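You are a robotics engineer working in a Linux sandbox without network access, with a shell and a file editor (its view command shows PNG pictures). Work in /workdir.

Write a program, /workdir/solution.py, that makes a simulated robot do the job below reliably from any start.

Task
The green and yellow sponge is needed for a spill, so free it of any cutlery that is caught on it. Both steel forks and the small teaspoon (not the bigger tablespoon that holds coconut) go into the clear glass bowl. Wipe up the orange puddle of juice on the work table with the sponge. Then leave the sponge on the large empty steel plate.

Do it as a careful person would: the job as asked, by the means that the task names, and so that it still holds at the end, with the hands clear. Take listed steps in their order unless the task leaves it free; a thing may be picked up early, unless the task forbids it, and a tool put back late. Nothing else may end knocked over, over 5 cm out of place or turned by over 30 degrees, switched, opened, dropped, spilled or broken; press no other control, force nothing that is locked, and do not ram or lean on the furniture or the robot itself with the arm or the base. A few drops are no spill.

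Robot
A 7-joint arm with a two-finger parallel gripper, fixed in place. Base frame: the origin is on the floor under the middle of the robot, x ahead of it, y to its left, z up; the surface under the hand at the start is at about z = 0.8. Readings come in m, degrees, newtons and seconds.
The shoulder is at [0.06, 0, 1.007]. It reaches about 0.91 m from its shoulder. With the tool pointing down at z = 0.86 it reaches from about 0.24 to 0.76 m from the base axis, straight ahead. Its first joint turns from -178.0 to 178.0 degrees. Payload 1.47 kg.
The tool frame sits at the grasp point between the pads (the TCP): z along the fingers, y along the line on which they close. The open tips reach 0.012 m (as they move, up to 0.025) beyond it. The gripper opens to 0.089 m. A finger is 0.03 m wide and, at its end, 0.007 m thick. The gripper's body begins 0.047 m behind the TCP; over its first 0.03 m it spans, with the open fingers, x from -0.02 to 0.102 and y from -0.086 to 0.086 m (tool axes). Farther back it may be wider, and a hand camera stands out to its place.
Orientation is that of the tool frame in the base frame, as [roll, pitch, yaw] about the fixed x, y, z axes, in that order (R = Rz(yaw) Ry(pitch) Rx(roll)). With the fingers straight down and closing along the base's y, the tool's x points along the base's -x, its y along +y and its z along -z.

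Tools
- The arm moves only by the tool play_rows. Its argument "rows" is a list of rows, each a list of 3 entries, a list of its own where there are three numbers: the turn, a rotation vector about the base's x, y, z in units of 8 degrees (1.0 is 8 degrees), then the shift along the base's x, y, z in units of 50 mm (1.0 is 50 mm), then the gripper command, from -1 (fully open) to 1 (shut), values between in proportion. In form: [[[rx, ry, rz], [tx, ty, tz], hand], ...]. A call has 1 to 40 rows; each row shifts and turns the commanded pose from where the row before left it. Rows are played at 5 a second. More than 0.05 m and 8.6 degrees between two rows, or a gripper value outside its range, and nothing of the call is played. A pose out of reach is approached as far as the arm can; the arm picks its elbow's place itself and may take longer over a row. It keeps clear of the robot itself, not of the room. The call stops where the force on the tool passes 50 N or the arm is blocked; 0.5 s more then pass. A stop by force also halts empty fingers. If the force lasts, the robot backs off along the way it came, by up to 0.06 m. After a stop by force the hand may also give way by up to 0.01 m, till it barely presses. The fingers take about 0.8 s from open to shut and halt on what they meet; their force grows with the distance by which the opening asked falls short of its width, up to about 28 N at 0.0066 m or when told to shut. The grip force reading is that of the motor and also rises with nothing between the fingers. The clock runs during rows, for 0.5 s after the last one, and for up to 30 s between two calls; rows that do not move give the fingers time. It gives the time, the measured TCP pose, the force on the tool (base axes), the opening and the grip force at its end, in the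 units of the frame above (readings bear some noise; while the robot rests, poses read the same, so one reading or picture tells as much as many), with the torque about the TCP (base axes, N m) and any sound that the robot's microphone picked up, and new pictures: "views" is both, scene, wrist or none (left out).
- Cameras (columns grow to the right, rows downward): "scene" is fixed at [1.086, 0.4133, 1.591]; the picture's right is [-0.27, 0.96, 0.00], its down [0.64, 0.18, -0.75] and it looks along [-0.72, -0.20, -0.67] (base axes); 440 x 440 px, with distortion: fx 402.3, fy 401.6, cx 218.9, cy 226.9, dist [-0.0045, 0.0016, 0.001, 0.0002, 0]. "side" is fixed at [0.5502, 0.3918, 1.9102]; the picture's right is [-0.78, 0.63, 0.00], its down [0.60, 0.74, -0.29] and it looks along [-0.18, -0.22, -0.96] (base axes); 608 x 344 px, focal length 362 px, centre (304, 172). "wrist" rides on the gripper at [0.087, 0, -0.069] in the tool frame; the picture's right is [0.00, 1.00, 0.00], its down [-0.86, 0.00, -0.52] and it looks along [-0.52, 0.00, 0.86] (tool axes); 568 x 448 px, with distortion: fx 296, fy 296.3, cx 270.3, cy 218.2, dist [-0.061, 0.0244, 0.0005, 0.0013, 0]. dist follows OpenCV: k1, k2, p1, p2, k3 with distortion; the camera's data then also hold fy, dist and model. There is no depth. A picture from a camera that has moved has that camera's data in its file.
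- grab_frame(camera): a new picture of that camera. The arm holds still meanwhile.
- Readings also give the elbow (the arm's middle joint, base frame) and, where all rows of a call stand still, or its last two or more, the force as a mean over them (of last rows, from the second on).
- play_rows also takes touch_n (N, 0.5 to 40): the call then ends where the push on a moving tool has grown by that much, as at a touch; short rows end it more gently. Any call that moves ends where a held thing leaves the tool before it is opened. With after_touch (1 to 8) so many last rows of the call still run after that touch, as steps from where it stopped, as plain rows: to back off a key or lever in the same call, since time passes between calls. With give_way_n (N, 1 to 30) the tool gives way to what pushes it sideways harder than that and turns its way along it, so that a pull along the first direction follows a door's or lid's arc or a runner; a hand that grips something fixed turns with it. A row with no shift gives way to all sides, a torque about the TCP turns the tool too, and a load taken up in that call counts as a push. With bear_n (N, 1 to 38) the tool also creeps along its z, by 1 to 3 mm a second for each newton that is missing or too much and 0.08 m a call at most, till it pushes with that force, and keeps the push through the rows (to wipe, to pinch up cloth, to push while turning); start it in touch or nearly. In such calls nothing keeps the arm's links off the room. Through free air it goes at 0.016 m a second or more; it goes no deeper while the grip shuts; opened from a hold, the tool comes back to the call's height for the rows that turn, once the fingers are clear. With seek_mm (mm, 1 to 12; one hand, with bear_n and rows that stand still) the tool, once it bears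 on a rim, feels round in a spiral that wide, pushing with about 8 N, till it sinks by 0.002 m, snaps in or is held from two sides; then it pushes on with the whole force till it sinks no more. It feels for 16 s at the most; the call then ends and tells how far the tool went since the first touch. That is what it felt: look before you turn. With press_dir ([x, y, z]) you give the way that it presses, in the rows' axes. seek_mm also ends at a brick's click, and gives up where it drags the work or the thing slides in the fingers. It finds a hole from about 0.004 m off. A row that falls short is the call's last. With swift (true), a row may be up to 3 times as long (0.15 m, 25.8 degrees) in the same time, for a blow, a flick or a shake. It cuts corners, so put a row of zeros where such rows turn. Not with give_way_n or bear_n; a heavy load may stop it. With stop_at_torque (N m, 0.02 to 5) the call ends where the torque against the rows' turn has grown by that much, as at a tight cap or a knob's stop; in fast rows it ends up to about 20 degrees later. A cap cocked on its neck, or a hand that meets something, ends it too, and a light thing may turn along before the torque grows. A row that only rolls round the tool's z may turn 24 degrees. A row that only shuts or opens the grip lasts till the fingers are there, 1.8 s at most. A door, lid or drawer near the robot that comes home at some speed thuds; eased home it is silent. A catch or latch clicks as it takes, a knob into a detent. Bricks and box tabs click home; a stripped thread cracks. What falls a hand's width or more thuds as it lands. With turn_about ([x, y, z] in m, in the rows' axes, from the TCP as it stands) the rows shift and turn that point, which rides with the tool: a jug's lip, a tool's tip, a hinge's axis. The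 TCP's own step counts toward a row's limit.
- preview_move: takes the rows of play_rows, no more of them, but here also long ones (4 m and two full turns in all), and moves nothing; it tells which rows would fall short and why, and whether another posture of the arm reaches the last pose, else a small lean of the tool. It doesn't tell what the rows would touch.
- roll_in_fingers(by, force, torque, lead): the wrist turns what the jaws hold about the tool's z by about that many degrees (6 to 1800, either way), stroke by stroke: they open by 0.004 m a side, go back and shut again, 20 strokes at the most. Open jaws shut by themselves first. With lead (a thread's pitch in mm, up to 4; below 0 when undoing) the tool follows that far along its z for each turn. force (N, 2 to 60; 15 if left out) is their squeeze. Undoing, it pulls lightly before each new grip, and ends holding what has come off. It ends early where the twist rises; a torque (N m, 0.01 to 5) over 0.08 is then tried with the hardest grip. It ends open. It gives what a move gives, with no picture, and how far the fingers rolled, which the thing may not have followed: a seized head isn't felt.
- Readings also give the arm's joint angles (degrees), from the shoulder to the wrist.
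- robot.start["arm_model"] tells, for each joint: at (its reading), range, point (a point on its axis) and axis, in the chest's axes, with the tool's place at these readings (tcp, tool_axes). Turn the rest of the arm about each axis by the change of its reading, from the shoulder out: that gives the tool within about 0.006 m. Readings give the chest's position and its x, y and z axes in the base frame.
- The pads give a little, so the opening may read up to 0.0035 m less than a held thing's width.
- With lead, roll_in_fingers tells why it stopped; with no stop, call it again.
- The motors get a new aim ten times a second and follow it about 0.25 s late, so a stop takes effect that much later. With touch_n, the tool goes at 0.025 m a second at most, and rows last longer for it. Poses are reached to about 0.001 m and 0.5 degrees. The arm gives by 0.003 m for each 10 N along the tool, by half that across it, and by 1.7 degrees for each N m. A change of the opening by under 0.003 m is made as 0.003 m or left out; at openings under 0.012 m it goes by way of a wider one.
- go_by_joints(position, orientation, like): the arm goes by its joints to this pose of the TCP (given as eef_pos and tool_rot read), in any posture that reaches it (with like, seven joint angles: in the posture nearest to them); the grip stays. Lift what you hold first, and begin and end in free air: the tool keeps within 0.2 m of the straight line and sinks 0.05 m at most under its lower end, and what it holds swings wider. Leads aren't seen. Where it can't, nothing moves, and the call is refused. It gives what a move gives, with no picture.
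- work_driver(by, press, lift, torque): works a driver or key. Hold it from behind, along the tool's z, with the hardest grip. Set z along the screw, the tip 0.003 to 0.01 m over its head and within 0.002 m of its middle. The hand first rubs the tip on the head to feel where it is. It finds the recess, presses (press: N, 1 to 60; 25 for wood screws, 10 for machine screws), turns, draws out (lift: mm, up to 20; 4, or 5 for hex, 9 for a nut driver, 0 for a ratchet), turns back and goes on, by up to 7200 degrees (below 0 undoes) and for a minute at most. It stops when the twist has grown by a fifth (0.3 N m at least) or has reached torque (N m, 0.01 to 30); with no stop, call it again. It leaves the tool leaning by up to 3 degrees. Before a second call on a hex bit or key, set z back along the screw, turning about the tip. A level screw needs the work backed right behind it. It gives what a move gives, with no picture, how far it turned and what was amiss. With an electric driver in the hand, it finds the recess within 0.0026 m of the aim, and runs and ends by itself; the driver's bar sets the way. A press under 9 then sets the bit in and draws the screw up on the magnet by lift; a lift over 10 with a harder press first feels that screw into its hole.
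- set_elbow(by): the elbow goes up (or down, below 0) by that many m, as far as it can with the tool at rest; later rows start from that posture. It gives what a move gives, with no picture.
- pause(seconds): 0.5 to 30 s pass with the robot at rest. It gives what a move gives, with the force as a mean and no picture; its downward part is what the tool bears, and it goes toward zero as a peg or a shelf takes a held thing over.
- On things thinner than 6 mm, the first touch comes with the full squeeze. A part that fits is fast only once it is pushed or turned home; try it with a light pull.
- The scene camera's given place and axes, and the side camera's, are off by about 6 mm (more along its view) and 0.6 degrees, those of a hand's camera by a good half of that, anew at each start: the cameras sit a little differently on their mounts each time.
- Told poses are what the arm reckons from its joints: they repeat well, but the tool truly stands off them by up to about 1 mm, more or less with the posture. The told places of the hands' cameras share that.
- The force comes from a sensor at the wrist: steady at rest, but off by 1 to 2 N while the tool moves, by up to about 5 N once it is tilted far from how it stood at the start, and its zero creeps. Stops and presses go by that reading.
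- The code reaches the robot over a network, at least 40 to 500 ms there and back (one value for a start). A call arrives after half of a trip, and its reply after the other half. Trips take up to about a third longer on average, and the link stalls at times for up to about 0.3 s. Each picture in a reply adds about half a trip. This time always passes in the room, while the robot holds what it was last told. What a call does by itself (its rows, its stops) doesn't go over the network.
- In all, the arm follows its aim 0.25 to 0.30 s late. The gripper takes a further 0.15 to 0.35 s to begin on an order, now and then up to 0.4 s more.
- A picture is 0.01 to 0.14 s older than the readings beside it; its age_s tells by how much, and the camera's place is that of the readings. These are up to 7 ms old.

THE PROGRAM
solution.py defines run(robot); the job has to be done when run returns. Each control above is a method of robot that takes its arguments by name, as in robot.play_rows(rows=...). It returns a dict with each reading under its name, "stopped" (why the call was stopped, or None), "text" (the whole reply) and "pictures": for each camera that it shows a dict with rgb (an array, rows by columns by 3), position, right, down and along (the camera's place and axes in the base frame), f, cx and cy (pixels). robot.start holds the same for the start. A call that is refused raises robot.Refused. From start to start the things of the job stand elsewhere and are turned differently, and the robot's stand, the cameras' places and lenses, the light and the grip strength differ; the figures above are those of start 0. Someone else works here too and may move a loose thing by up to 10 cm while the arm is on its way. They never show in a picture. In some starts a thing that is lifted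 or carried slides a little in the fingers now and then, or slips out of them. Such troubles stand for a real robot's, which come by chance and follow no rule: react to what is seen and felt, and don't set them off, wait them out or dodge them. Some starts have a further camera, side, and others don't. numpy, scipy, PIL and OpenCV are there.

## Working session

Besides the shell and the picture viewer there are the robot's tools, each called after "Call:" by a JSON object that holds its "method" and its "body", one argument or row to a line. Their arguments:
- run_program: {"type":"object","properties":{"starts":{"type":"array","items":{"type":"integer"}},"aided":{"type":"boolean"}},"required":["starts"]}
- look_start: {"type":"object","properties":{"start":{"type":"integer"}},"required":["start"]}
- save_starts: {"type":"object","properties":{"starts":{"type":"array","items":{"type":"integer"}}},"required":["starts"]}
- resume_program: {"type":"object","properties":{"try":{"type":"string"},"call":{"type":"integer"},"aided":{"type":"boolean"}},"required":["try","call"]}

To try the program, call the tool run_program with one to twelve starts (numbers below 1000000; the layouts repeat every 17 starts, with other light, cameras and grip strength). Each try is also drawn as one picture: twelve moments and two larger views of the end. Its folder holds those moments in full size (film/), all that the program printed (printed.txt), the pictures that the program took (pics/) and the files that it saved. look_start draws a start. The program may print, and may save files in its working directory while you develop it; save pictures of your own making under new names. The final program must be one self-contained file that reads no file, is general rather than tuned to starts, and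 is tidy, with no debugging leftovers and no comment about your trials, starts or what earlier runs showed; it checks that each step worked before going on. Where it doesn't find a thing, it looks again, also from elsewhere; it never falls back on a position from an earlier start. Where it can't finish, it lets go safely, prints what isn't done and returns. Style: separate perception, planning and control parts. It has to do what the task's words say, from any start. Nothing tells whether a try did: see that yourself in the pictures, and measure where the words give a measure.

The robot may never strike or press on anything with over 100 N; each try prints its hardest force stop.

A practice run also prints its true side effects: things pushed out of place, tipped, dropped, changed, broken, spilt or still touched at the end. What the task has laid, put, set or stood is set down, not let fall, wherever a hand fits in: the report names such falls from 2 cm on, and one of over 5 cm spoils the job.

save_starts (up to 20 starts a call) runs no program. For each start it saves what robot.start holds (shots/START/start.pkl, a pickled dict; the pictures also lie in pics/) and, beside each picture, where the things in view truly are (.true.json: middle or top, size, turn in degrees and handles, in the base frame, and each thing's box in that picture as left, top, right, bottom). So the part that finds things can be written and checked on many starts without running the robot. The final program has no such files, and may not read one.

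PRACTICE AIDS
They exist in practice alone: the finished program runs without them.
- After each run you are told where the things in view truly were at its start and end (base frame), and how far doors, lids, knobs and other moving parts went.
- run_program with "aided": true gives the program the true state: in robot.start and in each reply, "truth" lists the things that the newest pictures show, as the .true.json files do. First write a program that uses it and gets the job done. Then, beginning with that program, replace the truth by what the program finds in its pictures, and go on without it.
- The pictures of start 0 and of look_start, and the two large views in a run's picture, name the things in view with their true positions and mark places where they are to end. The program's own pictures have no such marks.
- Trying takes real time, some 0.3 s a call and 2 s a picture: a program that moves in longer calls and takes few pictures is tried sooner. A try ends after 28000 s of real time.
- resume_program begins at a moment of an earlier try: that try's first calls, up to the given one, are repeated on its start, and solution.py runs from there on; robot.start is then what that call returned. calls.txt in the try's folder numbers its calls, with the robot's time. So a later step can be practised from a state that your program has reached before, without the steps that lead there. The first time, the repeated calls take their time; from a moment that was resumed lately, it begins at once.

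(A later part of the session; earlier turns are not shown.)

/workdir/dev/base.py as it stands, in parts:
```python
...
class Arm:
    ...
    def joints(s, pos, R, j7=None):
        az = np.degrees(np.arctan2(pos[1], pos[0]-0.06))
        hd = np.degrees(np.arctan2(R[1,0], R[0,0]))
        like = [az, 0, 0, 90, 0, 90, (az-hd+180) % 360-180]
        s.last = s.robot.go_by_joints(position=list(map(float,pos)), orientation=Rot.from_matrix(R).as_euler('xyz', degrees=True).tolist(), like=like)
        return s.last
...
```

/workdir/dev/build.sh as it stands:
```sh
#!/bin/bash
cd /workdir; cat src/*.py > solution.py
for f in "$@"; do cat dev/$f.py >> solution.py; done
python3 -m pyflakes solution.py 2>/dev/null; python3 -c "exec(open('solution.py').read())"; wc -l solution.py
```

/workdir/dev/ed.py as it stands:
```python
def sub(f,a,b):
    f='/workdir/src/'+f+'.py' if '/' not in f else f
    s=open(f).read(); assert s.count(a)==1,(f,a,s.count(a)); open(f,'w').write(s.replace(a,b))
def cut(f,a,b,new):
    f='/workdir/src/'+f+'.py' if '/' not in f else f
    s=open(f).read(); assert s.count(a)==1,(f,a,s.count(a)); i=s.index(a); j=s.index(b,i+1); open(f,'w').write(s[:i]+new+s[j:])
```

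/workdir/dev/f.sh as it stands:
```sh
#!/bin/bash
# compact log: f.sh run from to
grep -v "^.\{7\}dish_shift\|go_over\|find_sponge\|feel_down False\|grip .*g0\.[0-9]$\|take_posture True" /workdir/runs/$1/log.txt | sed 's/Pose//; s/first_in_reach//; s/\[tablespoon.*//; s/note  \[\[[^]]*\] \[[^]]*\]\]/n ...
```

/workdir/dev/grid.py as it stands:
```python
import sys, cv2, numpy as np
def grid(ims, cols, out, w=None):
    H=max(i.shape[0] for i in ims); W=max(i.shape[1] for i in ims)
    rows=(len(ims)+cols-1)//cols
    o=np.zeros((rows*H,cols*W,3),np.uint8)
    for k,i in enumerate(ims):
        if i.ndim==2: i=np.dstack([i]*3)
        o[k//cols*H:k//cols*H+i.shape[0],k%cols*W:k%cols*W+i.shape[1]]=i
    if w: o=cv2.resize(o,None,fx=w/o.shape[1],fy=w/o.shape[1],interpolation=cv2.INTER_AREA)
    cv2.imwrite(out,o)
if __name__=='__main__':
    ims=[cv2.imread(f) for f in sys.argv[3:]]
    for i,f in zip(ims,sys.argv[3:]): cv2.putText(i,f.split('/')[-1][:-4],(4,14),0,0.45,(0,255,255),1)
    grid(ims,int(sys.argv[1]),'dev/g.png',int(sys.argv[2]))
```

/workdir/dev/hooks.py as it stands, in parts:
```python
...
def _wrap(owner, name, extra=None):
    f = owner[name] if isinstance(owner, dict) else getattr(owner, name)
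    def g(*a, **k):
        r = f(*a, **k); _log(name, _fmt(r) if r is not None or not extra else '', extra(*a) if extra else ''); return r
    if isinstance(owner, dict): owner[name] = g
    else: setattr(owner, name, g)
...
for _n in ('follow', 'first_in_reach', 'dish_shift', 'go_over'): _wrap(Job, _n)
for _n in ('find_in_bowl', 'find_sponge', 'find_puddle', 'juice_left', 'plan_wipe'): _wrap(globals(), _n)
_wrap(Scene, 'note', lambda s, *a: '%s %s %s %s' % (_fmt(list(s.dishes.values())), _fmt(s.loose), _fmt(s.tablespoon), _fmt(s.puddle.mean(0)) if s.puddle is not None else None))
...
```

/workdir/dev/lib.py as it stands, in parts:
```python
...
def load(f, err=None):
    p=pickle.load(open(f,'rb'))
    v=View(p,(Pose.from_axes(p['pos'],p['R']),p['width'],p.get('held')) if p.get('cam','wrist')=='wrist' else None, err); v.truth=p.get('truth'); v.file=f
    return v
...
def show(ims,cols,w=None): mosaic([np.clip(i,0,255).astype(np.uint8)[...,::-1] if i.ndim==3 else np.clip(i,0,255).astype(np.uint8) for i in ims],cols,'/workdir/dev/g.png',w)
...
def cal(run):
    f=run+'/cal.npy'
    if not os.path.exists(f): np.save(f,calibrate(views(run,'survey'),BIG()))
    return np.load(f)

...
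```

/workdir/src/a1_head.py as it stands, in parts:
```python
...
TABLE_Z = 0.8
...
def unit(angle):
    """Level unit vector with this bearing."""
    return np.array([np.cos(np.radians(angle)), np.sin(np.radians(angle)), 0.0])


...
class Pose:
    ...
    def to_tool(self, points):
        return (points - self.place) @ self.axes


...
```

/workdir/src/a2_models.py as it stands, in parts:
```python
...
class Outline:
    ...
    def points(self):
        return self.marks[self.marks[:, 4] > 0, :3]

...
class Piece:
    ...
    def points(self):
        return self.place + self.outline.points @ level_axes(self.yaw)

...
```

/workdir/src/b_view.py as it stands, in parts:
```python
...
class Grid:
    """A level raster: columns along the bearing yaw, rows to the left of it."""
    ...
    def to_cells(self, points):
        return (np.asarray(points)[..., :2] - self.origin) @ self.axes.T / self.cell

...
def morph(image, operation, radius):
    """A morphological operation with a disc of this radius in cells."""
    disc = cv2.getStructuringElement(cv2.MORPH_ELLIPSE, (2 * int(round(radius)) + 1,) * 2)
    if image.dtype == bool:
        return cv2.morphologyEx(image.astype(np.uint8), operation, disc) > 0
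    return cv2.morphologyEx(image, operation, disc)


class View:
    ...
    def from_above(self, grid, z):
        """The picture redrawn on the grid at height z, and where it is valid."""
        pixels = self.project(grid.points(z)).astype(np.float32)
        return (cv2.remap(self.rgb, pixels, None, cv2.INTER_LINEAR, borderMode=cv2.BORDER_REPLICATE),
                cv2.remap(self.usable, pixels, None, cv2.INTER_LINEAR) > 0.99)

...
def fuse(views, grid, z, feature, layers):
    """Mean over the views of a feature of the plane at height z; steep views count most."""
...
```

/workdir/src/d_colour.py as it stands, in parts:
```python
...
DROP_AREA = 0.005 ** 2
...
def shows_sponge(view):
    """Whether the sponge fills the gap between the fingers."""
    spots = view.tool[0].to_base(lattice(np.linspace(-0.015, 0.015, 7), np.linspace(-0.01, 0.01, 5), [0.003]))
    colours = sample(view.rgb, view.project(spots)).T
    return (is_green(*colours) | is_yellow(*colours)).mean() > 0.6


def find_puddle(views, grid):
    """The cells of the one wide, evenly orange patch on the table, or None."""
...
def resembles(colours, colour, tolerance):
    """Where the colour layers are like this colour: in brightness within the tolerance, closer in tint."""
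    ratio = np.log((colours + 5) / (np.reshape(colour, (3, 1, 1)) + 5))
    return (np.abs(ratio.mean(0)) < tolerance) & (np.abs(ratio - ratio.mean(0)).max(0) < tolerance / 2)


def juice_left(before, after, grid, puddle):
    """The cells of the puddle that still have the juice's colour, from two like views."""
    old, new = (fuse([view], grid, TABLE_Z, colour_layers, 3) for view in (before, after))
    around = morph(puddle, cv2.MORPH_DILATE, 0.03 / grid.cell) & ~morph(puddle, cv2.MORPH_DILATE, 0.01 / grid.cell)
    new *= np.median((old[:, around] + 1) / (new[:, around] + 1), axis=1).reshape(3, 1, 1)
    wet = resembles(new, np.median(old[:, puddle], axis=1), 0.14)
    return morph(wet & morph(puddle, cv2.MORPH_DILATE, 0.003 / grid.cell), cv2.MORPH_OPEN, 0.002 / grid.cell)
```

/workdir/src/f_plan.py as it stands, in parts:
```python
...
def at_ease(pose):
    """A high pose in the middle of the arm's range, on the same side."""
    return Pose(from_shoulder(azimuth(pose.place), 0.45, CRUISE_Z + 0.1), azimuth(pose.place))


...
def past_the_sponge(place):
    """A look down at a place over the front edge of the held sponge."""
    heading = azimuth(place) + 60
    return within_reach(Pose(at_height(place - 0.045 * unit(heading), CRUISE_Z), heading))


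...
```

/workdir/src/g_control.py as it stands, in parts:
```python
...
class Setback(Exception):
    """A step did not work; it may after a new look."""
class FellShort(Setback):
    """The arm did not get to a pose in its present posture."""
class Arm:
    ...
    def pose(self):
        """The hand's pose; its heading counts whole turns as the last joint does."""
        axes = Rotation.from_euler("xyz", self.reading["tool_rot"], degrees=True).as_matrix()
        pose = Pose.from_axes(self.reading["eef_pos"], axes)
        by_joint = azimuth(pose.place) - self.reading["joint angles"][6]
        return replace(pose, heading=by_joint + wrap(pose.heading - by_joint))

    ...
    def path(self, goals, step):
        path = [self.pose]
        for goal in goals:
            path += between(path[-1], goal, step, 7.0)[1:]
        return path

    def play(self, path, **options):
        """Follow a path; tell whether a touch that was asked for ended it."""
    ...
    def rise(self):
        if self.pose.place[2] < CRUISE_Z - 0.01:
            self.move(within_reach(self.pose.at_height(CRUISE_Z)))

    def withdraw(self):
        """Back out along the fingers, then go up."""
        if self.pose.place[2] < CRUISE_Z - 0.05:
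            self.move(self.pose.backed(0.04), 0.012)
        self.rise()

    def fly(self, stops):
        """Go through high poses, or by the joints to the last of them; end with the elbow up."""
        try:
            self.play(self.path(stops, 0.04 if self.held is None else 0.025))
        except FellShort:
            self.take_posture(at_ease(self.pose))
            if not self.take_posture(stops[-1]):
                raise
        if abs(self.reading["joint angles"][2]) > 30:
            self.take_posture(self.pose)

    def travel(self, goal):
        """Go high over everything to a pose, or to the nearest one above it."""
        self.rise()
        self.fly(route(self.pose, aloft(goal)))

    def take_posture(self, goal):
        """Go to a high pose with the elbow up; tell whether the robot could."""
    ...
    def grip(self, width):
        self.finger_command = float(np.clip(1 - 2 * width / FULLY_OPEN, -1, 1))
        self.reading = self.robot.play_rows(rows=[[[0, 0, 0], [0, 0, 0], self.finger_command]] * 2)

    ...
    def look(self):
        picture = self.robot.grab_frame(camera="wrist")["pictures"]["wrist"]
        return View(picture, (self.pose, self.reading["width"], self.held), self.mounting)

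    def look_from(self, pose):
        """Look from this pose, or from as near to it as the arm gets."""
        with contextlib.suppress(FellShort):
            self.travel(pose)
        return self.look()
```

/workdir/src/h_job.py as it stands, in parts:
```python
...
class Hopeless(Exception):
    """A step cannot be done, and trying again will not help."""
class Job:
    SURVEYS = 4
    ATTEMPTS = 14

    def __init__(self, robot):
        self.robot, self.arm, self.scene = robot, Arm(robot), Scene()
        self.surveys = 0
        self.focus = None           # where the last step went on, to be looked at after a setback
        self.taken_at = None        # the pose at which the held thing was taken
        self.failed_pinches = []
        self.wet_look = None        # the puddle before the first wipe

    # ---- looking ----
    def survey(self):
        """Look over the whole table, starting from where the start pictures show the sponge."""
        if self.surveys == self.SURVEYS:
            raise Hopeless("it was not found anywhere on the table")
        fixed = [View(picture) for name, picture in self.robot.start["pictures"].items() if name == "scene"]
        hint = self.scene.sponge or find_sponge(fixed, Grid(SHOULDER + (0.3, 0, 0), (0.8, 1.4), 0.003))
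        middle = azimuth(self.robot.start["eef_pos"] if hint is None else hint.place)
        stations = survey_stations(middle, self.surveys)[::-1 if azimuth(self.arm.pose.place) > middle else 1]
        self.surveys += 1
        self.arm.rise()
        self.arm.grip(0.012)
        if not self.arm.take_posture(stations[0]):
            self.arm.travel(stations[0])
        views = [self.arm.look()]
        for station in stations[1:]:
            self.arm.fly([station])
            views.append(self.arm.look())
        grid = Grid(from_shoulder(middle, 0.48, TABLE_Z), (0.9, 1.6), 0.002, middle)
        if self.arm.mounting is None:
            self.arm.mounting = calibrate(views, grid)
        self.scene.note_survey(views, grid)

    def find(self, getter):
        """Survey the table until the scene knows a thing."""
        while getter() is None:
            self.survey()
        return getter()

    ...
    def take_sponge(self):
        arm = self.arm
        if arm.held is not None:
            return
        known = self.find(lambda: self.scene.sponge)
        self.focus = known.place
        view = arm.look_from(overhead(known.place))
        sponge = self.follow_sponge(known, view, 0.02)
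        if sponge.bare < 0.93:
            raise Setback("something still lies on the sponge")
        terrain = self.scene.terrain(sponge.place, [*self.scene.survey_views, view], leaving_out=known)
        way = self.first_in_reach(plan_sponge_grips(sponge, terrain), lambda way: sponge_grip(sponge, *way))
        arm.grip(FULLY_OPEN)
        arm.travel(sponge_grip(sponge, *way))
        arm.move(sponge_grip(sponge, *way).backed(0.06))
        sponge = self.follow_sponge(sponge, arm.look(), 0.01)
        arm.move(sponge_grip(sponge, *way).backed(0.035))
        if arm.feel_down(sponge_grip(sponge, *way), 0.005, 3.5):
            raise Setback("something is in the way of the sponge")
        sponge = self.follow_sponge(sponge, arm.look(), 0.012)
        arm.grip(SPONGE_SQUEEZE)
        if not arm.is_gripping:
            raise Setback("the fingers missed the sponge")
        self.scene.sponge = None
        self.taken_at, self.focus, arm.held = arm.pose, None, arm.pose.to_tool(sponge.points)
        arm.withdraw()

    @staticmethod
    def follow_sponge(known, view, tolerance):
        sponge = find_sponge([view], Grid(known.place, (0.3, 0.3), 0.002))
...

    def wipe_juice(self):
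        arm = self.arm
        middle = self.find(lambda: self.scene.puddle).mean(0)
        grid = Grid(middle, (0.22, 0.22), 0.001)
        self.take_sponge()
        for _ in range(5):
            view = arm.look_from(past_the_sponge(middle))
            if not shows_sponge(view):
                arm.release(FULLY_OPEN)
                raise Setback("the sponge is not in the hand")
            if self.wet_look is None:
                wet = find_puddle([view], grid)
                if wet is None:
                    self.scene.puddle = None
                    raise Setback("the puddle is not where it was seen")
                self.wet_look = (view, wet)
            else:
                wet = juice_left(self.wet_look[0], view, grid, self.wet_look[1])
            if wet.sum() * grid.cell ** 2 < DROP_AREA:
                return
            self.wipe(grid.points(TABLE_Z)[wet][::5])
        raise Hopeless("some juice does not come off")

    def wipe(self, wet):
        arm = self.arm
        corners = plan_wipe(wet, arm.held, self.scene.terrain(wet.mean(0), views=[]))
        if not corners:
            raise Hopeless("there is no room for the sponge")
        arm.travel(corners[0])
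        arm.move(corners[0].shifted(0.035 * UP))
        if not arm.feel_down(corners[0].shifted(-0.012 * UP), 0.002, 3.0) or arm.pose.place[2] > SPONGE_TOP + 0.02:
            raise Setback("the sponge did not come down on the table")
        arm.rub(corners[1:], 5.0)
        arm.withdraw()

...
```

```bash
cd /workdir && cat > /tmp/e.py <<'EOF'
exec(open('/workdir/dev/ed.py').read())
cut('g_control','    def fly(self, stops):','    def travel(self, goal):','''    def fly(self, stops):
        """Go through high poses; if the arm falls short or its elbow swings out, go to the last by the joints."""
        with contextlib.suppress(FellShort):
            self.play(self.path(stops, 0.04 if self.held is None else 0.025))
            if abs(self.reading["joint angles"][2]) < 30:
                return
        goal = stops[-1]
        if not (self.take_posture(goal) or self.take_posture(at_ease(self.pose)) and self.take_posture(goal)):
            raise FellShort("the arm finds no way to a pose")

''')
sub('h_job','''        self.arm.rise()
        self.arm.grip(0.012)
        if not self.arm.take_posture(stations[0]):
            self.arm.travel(stations[0])
        views = [self.arm.look()]
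        for station in stations[1:]:
            self.arm.fly([station])
            views.append(self.arm.look())
''','''        self.arm.rise()
        self.arm.grip(0.012)
        views = [self.arm.look_from(stations[0])]
        for station in stations[1:]:
            with contextlib.suppress(FellShort):
                self.arm.fly([station])
            views.append(self.arm.look())
''')
EOF
python3 /tmp/e.py; dev/f.sh 015_start1 175 215 | cut -c1-150;  dev/f.sh 015_start1 490 600 | cut -c1-150; dev/f.sh 015_start3 310 410 | cut -c1-150; dev/f.sh 015_start4 510 630 | cut -c1-150
```

```text
 175.1  ([.641,-.003,.865] h-79 p9 r0) 
 187.2 DEV SLIP 2 ([.474,.009,1.021] h-73 p9 r-0)
 188.0 SETBACK what the hand held has slipped out ([.474,.009,1.021] h-73 p9 r-0) F[.7,.6,.0] w.0000 g22.3
 189.5    pic 22 lookaround 
 196.5    pic 23 lookaround 
 196.5 note [fork(.54 [.595,.536,.8] -118 o0)] [] [.213,.426,.8]
 207.7    pic 24 pickup fork[.592,.535,.811]
 209.6    pic 25 pickup fork[.592,.535,.811]
 211.8    pic 26 pickup fork[.592,.535,.811]
 211.8  Pinch(along=-.003,turn=180,pitch=12,roll=-9) 
 492.5 grip  ([.344,.322,.836] h136 p0 r-0) F[.4,-.3,4.0] w.0477 g7.1
 502.4 DEV SLIP sponge ([.262,.378,1.02] h131 p-0 r0)
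 503.3 SETBACK what the hand held has slipped out ([.262,.378,1.02] h131 p-0 r0) F[.5,-.3,-.1] w.0451 g.1
 516.9    pic 66 lookaround spon[.256,.38,.816]
 516.9 note [] [] [.213,.426,.8]
 523.5    pic 67 takesponge spon[.256,.38,.816]
 523.5  [0 .000] 
 531.5    pic 68 takesponge spon[.256,.38,.816]
 535.2    pic 69 takesponge spon[.256,.38,.816]
 537.5 grip  ([.255,.384,.836] h134 p-0 r-0) F[.5,-.8,3.7] w.0477 g6.8
 541.7    pic 70 wipejuice spon[.244,.389,.995]
 541.7 find_puddle arr(2450) 
 541.7 plan_wipe [([.179,.401,.838] h42 p0 r0) Pose([.221,.439,.838] h42 p0 r0) Pose([.209,.452,.838] h42 p0 r0) Pose([.167,.414,.838] h42 p0 r0) Pose
 552.2 feel_down True ([.179,.402,.838] h42 p-0 r0) F[.8,-.8,2.4] w.0477 g7.1 goal z .826
 561.4 rub  ([.194,.465,.834] h43 p-1 r-0) F[-1.8,-2.1,5.0] w.0477 g7.6
 568.7    pic 71 wipejuice spon[.245,.39,.996]
 568.7 juice_left arr(0) 
 568.7  ([.338,.56,.839] h64 p0 r0) 
 573.9    pic 72 dishshift spon[.337,.556,.996]
 587.5    pic 74 parksponge spon[.341,.563,.82]
 587.5 note [] [] [.213,.426,.8]
 587.5 END cpu 198.349618074 lowest elbow [1.115,194.3]
 319.4 DEV SLIP sponge ([.285,.364,1.02] h132 p-0 r-0)
 326.6    pic 35 lookaround spon[.299,.361,.816]
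 333.2    pic 36 lookaround spon[.299,.361,.816]
 333.2 note [] 
 337.9    pic 37 takesponge spon[.299,.361,.816]
 337.9  [0 .000] 
 346.4    pic 38 takesponge spon[.299,.361,.816]
 349.8    pic 39 takesponge spon[.299,.361,.816]
 352.1 grip  ([.297,.363,.836] h138 p-0 r0) F[-.6,.0,3.9] w.0473 g6.9
 356.5    pic 40 wipejuice spon[.245,.388,.996]
 356.5 find_puddle arr(4282) 
 356.5 plan_wipe [([.271,.427,.838] h160 p0 r0) Pose([.169,.464,.838] h160 p0 r0) Pose([.162,.445,.838] h160 p0 r0) Pose([.265,.408,.838] h160 p0 r0) 
 364.7 feel_down True ([.272,.428,.838] h161 p-0 r-0) F[-.2,.2,2.0] w.0473 g6.0 goal z .826
 377.5 rub  ([.156,.424,.834] h160 p-0 r0) F[2.9,-.5,5.4] w.0473 g7.1
 382.4    pic 41 wipejuice spon[.246,.388,.997]
 382.4 juice_left arr(0) 
 382.4  ([.295,.646,.839] h70 p0 r0) 
 387.4    pic 42 dishshift spon[.279,.607,.997]
 393.8 feel_down True ([.295,.647,.843] h70 p-0 r-0) F[-.6,-.1,1.3] w.0467 g5.9 goal z .824
 393.8    pic 43 dishshift spon[.294,.645,.821]
 511.6    pic 61 takesponge fork[.364,.193,.811] spon[.346,.248,.816]
 513.9 grip  ([.348,.247,.836] h-44 p0 r0) F[-.7,-.3,4.1] w.0476 g8.2
 521.6 SETBACK what the hand held has slipped out ([.347,.247,.897] h-44 p0 r0) F[-.4,.5,.1] w.0452 g.2
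 526.6    pic 62 lookaround spon[.342,.25,.816]
 533.5    pic 63 lookaround fork[.365,.193,.811] spon[.342,.25,.816]
 533.5 note [fork(.83 [.365,.193,.8] -135 o0)] 
 545.6    pic 64 takesponge fork[.365,.193,.811] spon[.342,.25,.816]
 545.6  [180 .000] 
 557.5    pic 65 takesponge fork[.365,.193,.811] spon[.342,.25,.816]
 561.2    pic 66 takesponge fork[.365,.193,.811] spon[.342,.25,.816]
 563.3 grip  ([.344,.249,.837] h-44 p-0 r0) F[-1.0,-.2,4.1] w.0472 g7.5
 572.7    pic 67 wipejuice spon[.241,.317,.996]
 572.7 find_puddle arr(4201) 
 572.7 plan_wipe [([.156,.357,.838] h-24 p0 r0) Pose([.257,.313,.838] h-24 p0 r0) Pose([.265,.331,.838] h-24 p0 r0) Pose([.164,.375,.838] h-24 p0 r0) 
 584.9 feel_down True ([.157,.357,.839] h-24 p-0 r0) F[-.5,.3,2.4] w.0472 g7.1 goal z .826
 598.1 rub  ([.272,.352,.836] h-23 p-0 r0) F[-2.7,1.7,5.0] w.0472 g7.8
 607.1    pic 68 wipejuice spon[.239,.318,.996]
 607.1 juice_left arr(0) 
 607.1  ([.294,.576,.84] h68 p0 r0) 
 612.7    pic 69 dishshift spon[.291,.575,.995]
 619.2 feel_down True ([.298,.581,.844] h68 p-0 r0) F[-.4,-.1,1.3] w.0468 g6.5 goal z .825
 619.2    pic 70 dishshift spon[.296,.58,.821]
 626.1    pic 71 parksponge spon[.296,.579,.82]
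 626.1 note [fork(.83 [.365,.193,.8] -135 o0)] 
 626.1 END cpu 277.92733494 lowest elbow [1.1599,531.4]
```

```bash
cd /workdir && cat > /tmp/e.py <<'EOF'
exec(open('/workdir/dev/ed.py').read())
cut('h_job','    def wipe_juice(self):','    def wipe(self, wet):','''    def wipe_juice(self):
        """Wipe over the whole puddle, then over what is seen to be left of it."""
        spill = self.spill = self.spill or self.study_spill()
        self.take_sponge()
        wet = spill.points
        for _ in range(2):
            self.wipe(wet)
            self.wipes += 1
            wet = spill.left_in(self.arm.look_from(past_the_sponge(spill.middle)))
            if len(wet) == 0:
                return
        if self.wipes >= self.WIPES:
            raise Hopeless("some juice does not come off")
        raise Setback("the sponge does not wipe well as it is held")

    def study_spill(self):
        """See the puddle from where it will be checked after wiping."""
        middle = self.find(lambda: self.scene.puddle).mean(0)
        views = [self.arm.look_from(past_the_sponge(middle))]
        spill = find_spill(views, middle) or find_spill(self.scene.survey_views, middle)
        if spill is None:
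            self.scene.puddle = None
            raise Setback("the puddle is not where it was seen")
        return spill

''')
sub('h_job','        self.wet_look = None        # the puddle before the first wipe\n','        self.spill = None           # the puddle before the first wipe\n        self.wipes = 0\n')
sub('h_job','    ATTEMPTS = 14\n','    WIPES = 6\n    ATTEMPTS = 14\n')
sub('h_job','''arm.pose.to_tool(sponge.points)
        arm.withdraw()
''','''arm.pose.to_tool(sponge.points)
        arm.withdraw()
        if not shows_sponge(arm.look()):
            raise Setback("what the hand holds is not the sponge")
''')
s=open('/workdir/src/d_colour.py').read()
i=s.index('def juice_left(')
s=s[:i]+'''class Spill:
    """The puddle's cells, with the colours in and around it, as seen before wiping."""

    def __init__(self, views, grid, cells):
        self.grid, self.cells = grid, cells
        self.colours = fuse(views, grid, TABLE_Z, colour_layers, 3)
        self.points = grid.points(TABLE_Z)[cells][::5]
        self.middle = self.points.mean(0)

    def widened(self, margin):
        return morph(self.cells, cv2.MORPH_DILATE, margin / self.grid.cell)

    def left_in(self, view):
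        """The points that still have the juice's colour, if they are more than a drop."""
        colours = fuse([view], self.grid, TABLE_Z, colour_layers, 3)
        around = self.widened(0.03) & ~self.widened(0.01)
        colours *= np.median((self.colours[:, around] + 1) / (colours[:, around] + 1), axis=1).reshape(3, 1, 1)
        wet = resembles(colours, np.median(self.colours[:, self.cells], axis=1), 0.14) & self.widened(0.003)
        wet = morph(wet, cv2.MORPH_OPEN, 0.002 / self.grid.cell)
        return self.grid.points(TABLE_Z)[wet & (wet.sum() * self.grid.cell ** 2 > DROP_AREA)][::5]


def find_spill(views, place):
    grid = Grid(place, (0.22, 0.22), 0.001)
    cells = find_puddle(views, grid)
    return None if cells is None else Spill(views, grid, cells)

'''
open('/workdir/src/d_colour.py','w').write(s)
sub('/workdir/dev/hooks.py',"'find_puddle', 'juice_left', 'plan_wipe'): _wrap(globals(), _n)","'find_puddle', 'plan_wipe'): _wrap(globals(), _n)\n_wrap(Spill, 'left_in')")
EOF
python3 /tmp/e.py; dev/build.sh hooks; cat dev/wipes.py; ls runs/012_start13/*.pkl | sed -n 28,40p
```

```text
1704 solution.py
exec(open('dev/lib.py').read())
top,bot=[],[]
for run in sys.argv[1:]:
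    vs=views(run,'wipejuice',cal(run)); p=vs[0].tool[0]; g=Grid(p.place+0.045*unit(p.heading),(0.15,0.15),0.0007)
    top.append(vs[0].from_above(g,0.8)[0]); bot.append(vs[-1].from_above(g,0.8)[0])
show(top+bot,len(top))
runs/012_start13/p028_takesponge.pkl
runs/012_start13/p029_takesponge.pkl
runs/012_start13/p030_wipejuice.pkl
runs/012_start13/p031_lookaround.pkl
runs/012_start13/p032_lookaround.pkl
runs/012_start13/p033_takesponge.pkl
runs/012_start13/p034_lookaround.pkl
runs/012_start13/p035_lookaround.pkl
runs/012_start13/p036_takesponge.pkl
runs/012_start13/p037_takesponge.pkl
```

```bash
cd /workdir && cat > /tmp/e.py <<'EOF'
exec(open('/workdir/dev/ed.py').read())
sub('d_colour','around = self.widened(0.03) & ~self.widened(0.01)\n','around = self.widened(0.03) & ~self.widened(0.01) & colours.any(0) & self.colours.any(0)\n')
EOF
python3 /tmp/e.py; cat > dev/t20.py <<'EOF'
exec(open('dev/lib.py').read())
run='runs/012_start13'; c=cal(run)
b=load(run+'/p030_wipejuice.pkl',c); sp=find_spill([b],np.array([.178,.391,.8])); ims=[b.from_above(sp.grid,.8)[0]]
for n in ('p031_lookaround','p032_lookaround','p033_takesponge','p034_lookaround','p036_takesponge'):
    v=load(f'{run}/{n}.pkl',c); w=sp.left_in(v); print(n,len(w)*5); im=v.from_above(sp.grid,.8)[0]
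    for q in sp.grid.to_cells(w): im[int(round(q[1])),int(round(q[0]))]=(0,0,255)
    ims.append(im)
show([cv2.resize(i,None,fx=1.5,fy=1.5) for i in ims],3)
EOF
python3 dev/t20.py
```

```text
p031_lookaround 0
p032_lookaround 0
p033_takesponge 100
p034_lookaround 0
p036_takesponge 100
```

View /workdir/dev/g.png

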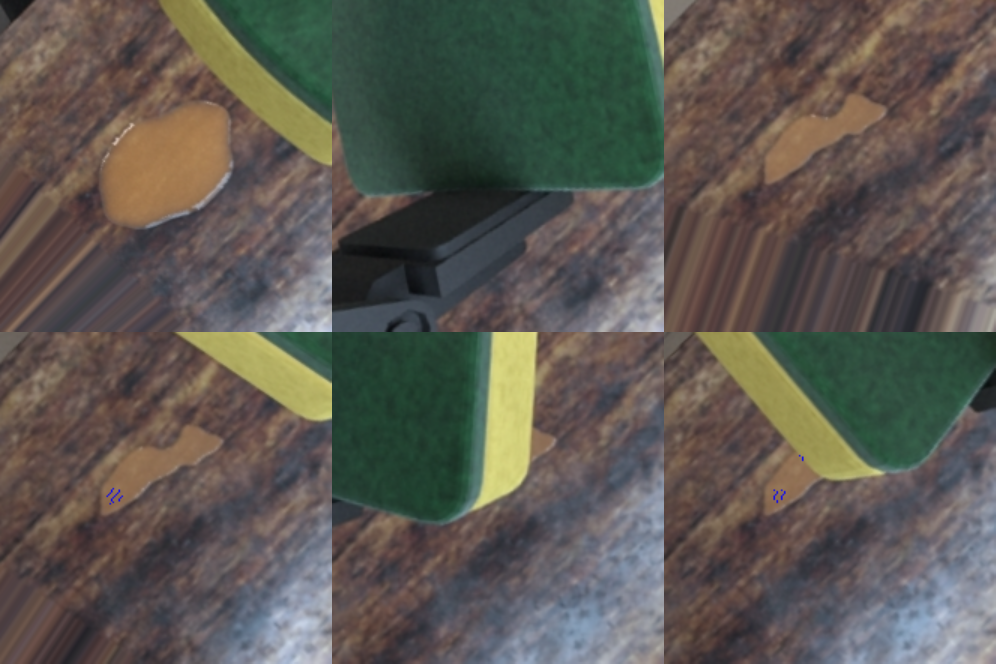

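```bash
cd /workdir && cat > dev/t24.py <<'EOF'
exec(open('dev/lib.py').read())
def feats(sp,v):
    colours=fuse([v],sp.grid,TABLE_Z,colour_layers,3)
    around=sp.widened(0.03)&~sp.widened(0.01)&colours.any(0)&sp.colours.any(0)
    colours*=np.median((sp.colours[:,around]+1)/(colours[:,around]+1),axis=1).reshape(3,1,1)
    juice=np.median(sp.colours[:,sp.cells],axis=1); wood=np.median(colours[:,around],axis=1)
    share=np.tensordot(juice-wood,colours-wood.reshape(3,1,1),1)/np.sum((juice-wood)**2)
    warm=colours[0]-colours[2]; sh2=(warm-(wood[0]-wood[2]))/((juice[0]-juice[2])-(wood[0]-wood[2]))
    return colours,share,sh2,juice,wood
run='runs/012_start13'; c=cal(run)
b=load(run+'/p030_wipejuice.pkl',c); sp=find_spill([b],np.array([.178,.391,.8]))
for n in ('p032_lookaround','p033_takesponge'):
    col,share,sh2,j,w=feats(sp,load(f'{run}/{n}.pkl',c)); print(n,j.round(),w.round(),[col[:,r,q].round() for r,q in ((105,85),(92,105),(75,130))])
    print('  ',[ [int(morph((s>t)&sp.widened(.003),cv2.MORPH_OPEN,r).sum()) for t in (.4,.5,.6,.7)] for s in (share,sh2) for r in (2,3)])
for run in sorted(glob.glob('runs/01[0-5]_*')):
    vs=views(run,'wipejuice',cal(run)) if os.path.exists(run+'/cal.npy') else []
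    if len(vs)<2: continue
    p=vs[0].tool[0]; sp=find_spill([vs[0]],p.place+0.045*unit(p.heading))
    if sp is None: print(run,None); continue
    col,share,sh2,j,w=feats(sp,vs[-1])
    print(run[5:],j.round(),w.round(),[ [int(morph((s>t)&sp.widened(.003),cv2.MORPH_OPEN,r).sum()) for t in (.4,.5,.6,.7)] for s in (share,sh2) for r in (2,3)])
EOF
python3 dev/t24.py | sed 's/array//g; s/, dtype=float32//g; s/, /,/g'
```

```text
p032_lookaround [163. 121.  80.] [98. 80. 78.] [([155.,120., 89.]),([154.,121., 92.]),([155.,121., 92.])]
   [[1758,1651,1553,1494],[1717,1605,1548,1489],[1490,1385,1235,606],[1490,1380,1233,560]]
p033_takesponge [163. 121.  80.] [95. 79. 76.] [([150.,113., 83.]),([149.,115., 86.]),([153.,119., 92.])]
   [[1748,1627,1523,1420],[1735,1567,1521,1411],[1472,1376,1229,689],[1469,1371,1222,688]]
010_start6 [150. 105.  66.] [89. 68. 63.] [[143,0,0,0],[33,0,0,0],[0,0,0,0],[0,0,0,0]]
010_start9 [152. 112.  74.] [93. 75. 71.] [[221,39,17,0],[113,0,0,0],[0,0,0,0],[0,0,0,0]]
011_start10 [152. 111.  72.] [94. 74. 70.] [[186,43,17,0],[33,0,0,0],[0,0,0,0],[0,0,0,0]]
011_start11 [143. 106.  72.] [85. 70. 68.] [[137,34,0,0],[0,0,0,0],[0,0,0,0],[0,0,0,0]]
011_start12 [176. 131.  85.] [108.  87.  81.] [[176,41,0,0],[66,0,0,0],[0,0,0,0],[0,0,0,0]]
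011_start23 [140.  98.  61.] [81. 62. 57.] [[158,43,0,0],[84,0,0,0],[0,0,0,0],[0,0,0,0]]
011_start7 [150. 105.  67.] [90. 69. 64.] [[114,0,0,0],[40,0,0,0],[0,0,0,0],[0,0,0,0]]
012_start14 [176. 132.  84.] [103.  85.  81.] [[278,96,34,0],[192,0,0,0],[36,0,0,0],[0,0,0,0]]
012_start15 [157. 117.  74.] [92. 76. 71.] [[251,84,17,0],[170,0,0,0],[22,0,0,0],[0,0,0,0]]
012_start16 [153. 111.  69.] [88. 70. 65.] [[127,17,0,0],[33,0,0,0],[0,0,0,0],[0,0,0,0]]
012_start17 [188. 140.  91.] [108.  89.  86.] [[184,61,0,0],[66,0,0,0],[0,0,0,0],[0,0,0,0]]
012_start20 [139. 101.  64.] [79. 64. 61.] [[174,39,0,0],[82,0,0,0],[0,0,0,0],[0,0,0,0]]
012_start21 [129.  92.  57.] [74. 58. 53.] [[119,17,0,0],[62,0,0,0],[0,0,0,0],[0,0,0,0]]
014_start13 [149. 111.  73.] [84. 69. 68.] [[159,17,0,0],[33,0,0,0],[0,0,0,0],[0,0,0,0]]
014_start18 [140. 102.  67.] [80. 65. 64.] [[194,84,0,0],[33,0,0,0],[0,0,0,0],[0,0,0,0]]
014_start19 [142. 102.  70.] [80. 64. 65.] [[113,17,0,0],[0,0,0,0],[0,0,0,0],[0,0,0,0]]
014_start22 [162. 120.  77.] [90. 73. 71.] [[142,0,0,0],[0,0,0,0],[0,0,0,0],[0,0,0,0]]
014_start25 [144. 106.  70.] [82. 66. 65.] [[243,72,0,0],[105,0,0,0],[50,0,0,0],[0,0,0,0]]
015_start0 [161. 125.  84.] [94. 81. 81.] [[241,88,0,0],[110,0,0,0],[0,0,0,0],[0,0,0,0]]
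015_start1 [122.  91.  63.] [79. 64. 58.] [[167,100,47,0],[154,33,0,0],[234,0,0,0],[78,0,0,0]]
015_start2 [140. 104.  68.] [82. 68. 66.] [[161,0,0,0],[57,0,0,0],[0,0,0,0],[0,0,0,0]]
015_start3 [149. 109.  73.] [89. 72. 71.] [[169,61,0,0],[33,0,0,0],[42,0,0,0],[0,0,0,0]]
015_start4 [149. 106.  66.] [84. 66. 61.] [[135,0,0,0],[0,0,0,0],[0,0,0,0],[0,0,0,0]]
015_start5 [154. 112.  73.] [90. 72. 70.] [[206,82,0,0],[88,0,0,0],[0,0,0,0],[0,0,0,0]]
```

```bash
cd /workdir && cat > /tmp/e.py <<'EOF'
exec(open('/workdir/dev/ed.py').read())
cut('d_colour','    def left_in(self, view):','def find_spill','''    def left_in(self, view):
        """The points that are still nearer to the juice's orange than to the table's brown, if more than a drop."""
        colours = fuse([view], self.grid, TABLE_Z, colour_layers, 3)
        around = self.widened(0.03) & ~self.widened(0.01) & colours.any(0) & self.colours.any(0)
        colours *= np.median((self.colours[:, around] + 1) / (colours[:, around] + 1), axis=1).reshape(3, 1, 1)
        old, new = (red - blue for red, _, blue in (self.colours, colours))
        wet = (new > (np.median(old[self.cells]) + np.median(old[around])) / 2) & self.widened(0.003)
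        wet = morph(wet, cv2.MORPH_OPEN, 0.002 / self.grid.cell)
        return self.grid.points(TABLE_Z)[wet & (wet.sum() * self.grid.cell ** 2 > DROP_AREA)][::5]


''')
EOF
python3 /tmp/e.py; python3 dev/t20.py; dev/build.sh hooks slip
```

```text
p031_lookaround 0
p032_lookaround 1390
p033_takesponge 1380
p034_lookaround 1260
p036_takesponge 1415
1730 solution.py
```

Call:
{"method": "run_program", "body": {
  "starts": [6,7,8,9,10,11],
  "aided": true
}}

```text
start 6: the program ran to its end; ended at 512 s after 220 calls; force stops 0; side effects: none; picture: runs/017_start6/film.png
truly, at the start (base frame, m): fork middle [0.364, 0.333, 0.838], turned -45.0 degrees; glass mixing bowl middle [0.651, 0.071, 0.844], turned -145.0 degrees; teaspoon middle [0.34, 0.303, 0.838], turned -45.0 degrees; fork middle [0.635, 0.289, 0.811], turned -47.0 degrees; sponge middle [0.347, 0.318, 0.816]; draining plate middle [0.404, 0.511, 0.809], turned -138.0 degrees
truly, at the end (base frame, m): fork middle [0.641, 0.101, 0.863], turned -75.0 degrees; glass mixing bowl middle [0.651, 0.071, 0.844], turned -145.0 degrees; teaspoon middle [0.669, 0.076, 0.834], turned -169.0 degrees; fork middle [0.68, 0.049, 0.866], turned 106.0 degrees; sponge middle [0.402, 0.511, 0.82]; draining plate middle [0.404, 0.511, 0.809], turned -138.0 degrees; lid latch middle [0.614, 0.451, 0.904], slid to 0.0 (shut 0.0, open 0.009); grinder jar middle [0.665, 0.399, 0.856], turned -45.0 degrees; pulse button middle [0.43, 0.758, 0.874], slid to -0.0 (shut 0.0, open 0.004); grinder jar lid middle [0.53, 0.672, 0.823], turned -45.0 degrees; jar spindle middle [0.681, 0.383, 0.831], turned to -0.0 degrees (shut 0.0, open 360.0); speed dial middle [0.389, 0.792, 0.868], turned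 to 0.0 degrees (shut 0.0, open 135.0)
truly, parts that move: lid latch slides from 0 (shut) to 9 (open) mm: 0 at the start, 0 to 0 on the way, 0 at the end; jar spindle turns from 0 (shut) to 360 (open) degrees: -0 at the start, -0 to -0 on the way, -0 at the end; pulse button slides from 0 (shut) to 4 (open) mm: -0 at the start, -0 to -0 on the way, -0 at the end; speed dial turns from 0 (shut) to 135 (open) degrees: 0 at the start, 0 to 0 on the way, 0 at the end; drive coupler turns from 0 (shut) to 360 (open) degrees: -0 at the start, -0 to -0 on the way, -0 at the end; kitchen scale tare button slides from 0 (shut) to 2 (open) mm: -0 at the start, -0 to -0 on the way, -0 at the end
slips {1: (1, 0.2444882757930567), 'sponge': (2, 0.5324472142922814)}
setback t=98 pic11: what the hand held has slipped out
setback t=210 pic20: the sponge had to be pushed aside
setback t=420 pic41: what the hand held has slipped out

start 7: the program ran to its end; ended at 491 s after 224 calls; force stops 0; side effects: none; picture: runs/017_start7/film.png
truly, at the start (base frame, m): fork middle [0.393, -0.023, 0.838], turned -90.0 degrees; glass mixing bowl middle [0.408, -0.423, 0.844], turned 157.0 degrees; teaspoon middle [0.355, -0.026, 0.838], turned -90.0 degrees; fork middle [0.561, 0.075, 0.811], turned -159.0 degrees; sponge middle [0.37, -0.02, 0.816]; draining plate middle [0.549, 0.282, 0.809], turned 105.0 degrees; lid latch middle [0.653, -0.115, 0.904], slid to 0.0 (shut 0.0, open 0.009)
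truly, at the end (base frame, m): fork middle [0.447, -0.429, 0.859], turned 179.0 degrees; glass mixing bowl middle [0.408, -0.423, 0.844], turned 157.0 degrees; teaspoon middle [0.432, -0.422, 0.836], turned 150.0 degrees; fork middle [0.372, -0.405, 0.868], turned 10.0 degrees; sponge middle [0.549, 0.28, 0.82]; draining plate middle [0.549, 0.282, 0.809], turned 105.0 degrees; kitchen scale tare button middle [0.517, 0.455, 0.819], slid to -0.0 (shut 0.0, open 0.002); pulse button middle [0.74, 0.231, 0.874], slid to -0.0 (shut 0.0, open 0.004); speed dial middle [0.735, 0.285, 0.868], turned to 0.0 degrees (shut 0.0, open 135.0); kitchen scale middle [0.6, 0.515, 0.809], turned -87.0 degrees; drive coupler middle [0.84, 0.27, 0.954], turned to -0.0 degrees (shut 0.0, open 360.0); grinder jar lid middle [0.75, 0.1, 0.823], turned -90.0 degrees; mixer grinder middle [0.838, 0.27, 0.876], turned -90.0 degrees; lid latch middle [0.653, -0.115, 0.904], slid to 0.0 (shut 0.0, open 0.009)
truly, parts that move: lid latch slides from 0 (shut) to 9 (open) mm: 0 at the start, 0 to 0 on the way, 0 at the end; kitchen scale tare button slides from 0 (shut) to 2 (open) mm: -0 at the start, -0 to -0 on the way, -0 at the end; speed dial turns from 0 (shut) to 135 (open) degrees: 0 at the start, 0 to 0 on the way, 0 at the end; pulse button slides from 0 (shut) to 4 (open) mm: -0 at the start, -0 to -0 on the way, -0 at the end; drive coupler turns from 0 (shut) to 360 (open) degrees: -0 at the start, -0 to -0 on the way, -0 at the end; jar spindle turns from 0 (shut) to 360 (open) degrees: -0 at the start, -0 to -0 on the way, -0 at the end
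slips {1: (2, 0.26642351581597473), 'sponge': (2, 0.20923966399710625)}
setback t=95 pic11: what the hand held has slipped out
setback t=190 pic20: the sponge had to be pushed aside
setback t=408 pic41: what the hand held has slipped out

start 8: the program ran to its end; ended at 369 s after 175 calls; force stops 0; side effects: none; picture: runs/017_start8/film.png
truly, at the start (base frame, m): fork middle [0.393, -0.023, 0.838], turned -90.0 degrees; glass mixing bowl middle [0.322, -0.306, 0.844], turned -19.0 degrees; teaspoon middle [0.355, -0.026, 0.838], turned -90.0 degrees; fork middle [0.696, -0.027, 0.811], turned 160.0 degrees; sponge middle [0.37, -0.02, 0.816]; draining plate middle [0.543, 0.276, 0.809], turned 164.0 degrees; lid latch middle [0.653, -0.115, 0.904], slid to 0.0 (shut 0.0, open 0.009); grinder jar middle [0.652, -0.188, 0.856], turned -90.0 degrees; jar spindle middle [0.652, -0.211, 0.831], turned to -0.0 degrees (shut 0.0, open 360.0)
truly, at the end (base frame, m): fork middle [0.355, -0.326, 0.859], turned 151.0 degrees; glass mixing bowl middle [0.322, -0.306, 0.844], turned -19.0 degrees; teaspoon middle [0.323, -0.324, 0.834], turned 94.0 degrees; fork middle [0.285, -0.318, 0.865], turned 49.0 degrees; sponge middle [0.539, 0.274, 0.82]; draining plate middle [0.543, 0.276, 0.809], turned 164.0 degrees; kitchen scale tare button middle [0.517, 0.455, 0.819], slid to -0.0 (shut 0.0, open 0.002); pulse button middle [0.74, 0.231, 0.874], slid to -0.0 (shut 0.0, open 0.004); speed dial middle [0.735, 0.285, 0.868], turned to 0.0 degrees (shut 0.0, open 135.0); grinder jar lid middle [0.75, 0.1, 0.823], turned -90.0 degrees; kitchen scale middle [0.6, 0.515, 0.809], turned -87.0 degrees; drive coupler middle [0.84, 0.27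, 0.954], turned to -0.0 degrees (shut 0.0, open 360.0); mixer grinder middle [0.838, 0.27, 0.876], turned -90.0 degrees; lid latch middle [0.653, -0.115, 0.904], slid to 0.0 (shut 0.0, open 0.009)
truly, parts that move: lid latch slides from 0 (shut) to 9 (open) mm: 0 at the start, 0 to 0 on the way, 0 at the end; jar spindle turns from 0 (shut) to 360 (open) degrees: -0 at the start, -0 to -0 on the way, -0 at the end; kitchen scale tare button slides from 0 (shut) to 2 (open) mm: -0 at the start, -0 to -0 on the way, -0 at the end; speed dial turns from 0 (shut) to 135 (open) degrees: 0 at the start, 0 to 0 on the way, 0 at the end; drive coupler turns from 0 (shut) to 360 (open) degrees: -0 at the start, -0 to -0 on the way, -0 at the end; pulse button slides from 0 (shut) to 4 (open) mm: -0 at the start, -0 to -0 on the way, -0 at the end
slips {2: (1, 0.832036324347643)}
setback t=158 pic17: what the hand held has slipped out

start 9: the program ran to its end; ended at 470 s after 229 calls; force stops 0; side effects: coconut was pushed out of place; coconut was pushed out of place; coconut was pushed out of place; spoon was pushed out of place; picture: runs/017_start9/film.png
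truly, at the start (base frame, m): fork middle [0.393, 0.027, 0.838], turned -90.0 degrees; glass mixing bowl middle [0.286, -0.41, 0.844], turned 90.0 degrees; teaspoon middle [0.355, 0.024, 0.838], turned -90.0 degrees; fork middle [0.47, -0.157, 0.811], turned 126.0 degrees; sponge middle [0.37, 0.03, 0.816]; draining plate middle [0.53, 0.282, 0.809], turned -85.0 degrees; lid latch middle [0.653, -0.065, 0.904], slid to 0.0 (shut 0.0, open 0.009); grinder jar middle [0.652, -0.138, 0.856], turned -90.0 degrees; jar spindle middle [0.652, -0.161, 0.831], turned to -0.0 degrees (shut 0.0, open 360.0); coconut slice middle [0.624, -0.278, 0.806], turned -101.0 degrees; coconut slice middle [0.629, -0.289, 0.811], turned -102.0 degrees; coconut slice middle [0.64, -0.29, 0.808], turned -101.0 degrees
truly, at the end (base frame, m): fork middle [0.415, 0.013, 0.811], turned -81.0 degrees; glass mixing bowl middle [0.286, -0.41, 0.844], turned 90.0 degrees; teaspoon middle [0.291, -0.418, 0.834], turned 112.0 degrees; fork middle [0.317, -0.41, 0.863], turned -178.0 degrees; sponge middle [0.531, 0.283, 0.82]; draining plate middle [0.53, 0.282, 0.809], turned -85.0 degrees; pulse button middle [0.74, 0.281, 0.874], slid to -0.0 (shut 0.0, open 0.004); speed dial middle [0.735, 0.335, 0.868], turned to 0.0 degrees (shut 0.0, open 135.0); kitchen scale tare button middle [0.517, 0.505, 0.819], slid to -0.0 (shut 0.0, open 0.002); grinder jar lid middle [0.75, 0.15, 0.823], turned -90.0 degrees; lid latch middle [0.653, -0.065, 0.904], slid to 0.0 (shut 0.0, open 0.009); drive coupler middle [0.84, 0.32, 0.954], turned to -0.0 degrees (shut 0.0, open 360.0); kitchen scale middle [0.6, 0.565, 0.809], turned -87.0 degrees; mixer grinder middle [0.838, 0.32, 0.876], turned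 -90.0 degrees
truly, parts that move: lid latch slides from 0 (shut) to 9 (open) mm: 0 at the start, 0 to 0 on the way, 0 at the end; jar spindle turns from 0 (shut) to 360 (open) degrees: -0 at the start, -0 to -0 on the way, -0 at the end; pulse button slides from 0 (shut) to 4 (open) mm: -0 at the start, -0 to -0 on the way, -0 at the end; drive coupler turns from 0 (shut) to 360 (open) degrees: -0 at the start, -0 to -0 on the way, -0 at the end; speed dial turns from 0 (shut) to 135 (open) degrees: 0 at the start, 0 to 0 on the way, 0 at the end; kitchen scale tare button slides from 0 (shut) to 2 (open) mm: -0 at the start, -0 to -0 on the way, -0 at the end
slips {2: (2, 0.20805453905087262), 'sponge': (2, 0.3200478631597491)}
setback t=86 pic11: what the hand held has slipped out
setback t=142 pic16: what the hand held has slipped out
setback t=379 pic43: what the hand held has slipped out

start 10: the program ran to its end; ended at 465 s after 226 calls; force stops 0; side effects: none; picture: runs/017_start10/film.png
truly, at the start (base frame, m): fork middle [0.393, -0.022, 0.838], turned -90.0 degrees; glass mixing bowl middle [0.305, -0.284, 0.844], turned -24.0 degrees; teaspoon middle [0.355, -0.026, 0.838], turned -90.0 degrees; fork middle [0.509, -0.016, 0.811], turned -114.0 degrees; sponge middle [0.37, -0.02, 0.816]; draining plate middle [0.527, 0.223, 0.809], turned 91.0 degrees; lid latch middle [0.653, -0.115, 0.904], slid to 0.0 (shut 0.0, open 0.009); grinder jar middle [0.652, -0.188, 0.856], turned -90.0 degrees; jar spindle middle [0.652, -0.211, 0.831], turned to -0.0 degrees (shut 0.0, open 360.0)
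truly, at the end (base frame, m): fork middle [0.339, -0.303, 0.859], turned 151.0 degrees; glass mixing bowl middle [0.305, -0.284, 0.844], turned -24.0 degrees; teaspoon middle [0.284, -0.293, 0.835], turned 52.0 degrees; fork middle [0.299, -0.312, 0.864], turned 92.0 degrees; sponge middle [0.526, 0.224, 0.82]; draining plate middle [0.527, 0.223, 0.809], turned 91.0 degrees; speed dial middle [0.735, 0.285, 0.868], turned to 0.0 degrees (shut 0.0, open 135.0); kitchen scale tare button middle [0.517, 0.456, 0.819], slid to -0.0 (shut 0.0, open 0.002); lid latch middle [0.653, -0.115, 0.904], slid to 0.0 (shut 0.0, open 0.009); grinder jar lid middle [0.75, 0.1, 0.823], turned -90.0 degrees; kitchen scale middle [0.6, 0.515, 0.809], turned -87.0 degrees; mixer grinder middle [0.838, 0.27, 0.876], turned -90.0 degrees
truly, parts that move: lid latch slides from 0 (shut) to 9 (open) mm: 0 at the start, 0 to 0 on the way, 0 at the end; jar spindle turns from 0 (shut) to 360 (open) degrees: -0 at the start, -0 to -0 on the way, -0 at the end; pulse button slides from 0 (shut) to 4 (open) mm: -0 at the start, -0 to -0 on the way, -0 at the end; speed dial turns from 0 (shut) to 135 (open) degrees: 0 at the start, 0 to 0 on the way, 0 at the end; drive coupler turns from 0 (shut) to 360 (open) degrees: -0 at the start, -0 to -0 on the way, -0 at the end; kitchen scale tare button slides from 0 (shut) to 2 (open) mm: -0 at the start, -0 to -0 on the way, -0 at the end
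slips {2: (0, 0.3516469218448246), 'sponge': (2, 0.3118975956836604)}
setback t=142 pic17: what the hand held has slipped out
setback t=258 pic28: the fingers missed the fork
setback t=259 pic28: the arm was stopped: stopped in row 3: the held thing left the tool; the command
setback t=382 pic41: what the hand held has slipped out

start 11: the program ran to its end; ended at 462 s after 202 calls; force stops 0; side effects: none; picture: runs/017_start11/film.png
truly, at the start (base frame, m): fork middle [0.329, 0.297, 0.838], turned -45.0 degrees; glass mixing bowl middle [0.621, 0.054, 0.844], turned 176.0 degrees; teaspoon middle [0.304, 0.268, 0.838], turned -45.0 degrees; fork middle [0.495, 0.447, 0.811], turned 30.0 degrees; sponge middle [0.311, 0.283, 0.816]; draining plate middle [0.201, 0.605, 0.809], turned -134.0 degrees; kitchen scale tare button middle [0.078, 0.723, 0.819], slid to -0.0 (shut 0.0, open 0.002); speed dial middle [0.353, 0.757, 0.868], turned to 0.0 degrees (shut 0.0, open 135.0); kitchen scale middle [0.095, 0.824, 0.809], turned -42.0 degrees
truly, at the end (base frame, m): fork middle [0.66, 0.059, 0.859], turned -171.0 degrees; glass mixing bowl middle [0.621, 0.053, 0.844], turned 178.0 degrees; teaspoon middle [0.62, 0.043, 0.834], turned 143.0 degrees; fork middle [0.623, 0.08, 0.866], turned -116.0 degrees; sponge middle [0.201, 0.599, 0.82]; draining plate middle [0.201, 0.605, 0.809], turned -134.0 degrees; kitchen scale tare button middle [0.078, 0.723, 0.819], slid to -0.0 (shut 0.0, open 0.002); pulse button middle [0.395, 0.722, 0.874], slid to -0.0 (shut 0.0, open 0.004); speed dial middle [0.353, 0.757, 0.868], turned to 0.0 degrees (shut 0.0, open 135.0); kitchen scale middle [0.095, 0.824, 0.809], turned -42.0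 degrees; grinder jar lid middle [0.495, 0.637, 0.823], turned -45.0 degrees; drive coupler middle [0.438, 0.82, 0.954], turned to -0.0 degrees (shut 0.0, open 360.0); mixer grinder middle [0.437, 0.819, 0.876], turned -45.0 degrees; lid latch middle [0.578, 0.416, 0.904], slid to 0.0 (shut 0.0, open 0.009)
truly, parts that move: kitchen scale tare button slides from 0 (shut) to 2 (open) mm: -0 at the start, -0 to -0 on the way, -0 at the end; speed dial turns from 0 (shut) to 135 (open) degrees: 0 at the start, 0 to 0 on the way, 0 at the end; pulse button slides from 0 (shut) to 4 (open) mm: -0 at the start, -0 to -0 on the way, -0 at the end; drive coupler turns from 0 (shut) to 360 (open) degrees: -0 at the start, -0 to -0 on the way, -0 at the end; lid latch slides from 0 (shut) to 9 (open) mm: 0 at the start, 0 to 0 on the way, 0 at the end; jar spindle turns from 0 (shut) to 360 (open) degrees: -0 at the start, -0 to -0 on the way, -0 at the end
slips {2: (2, 0.5511817926785652), 'sponge': (2, 0.1761182606122742)}
setback t=177 pic17: what the hand held has slipped out
setback t=369 pic38: what the hand held has slipped out
```

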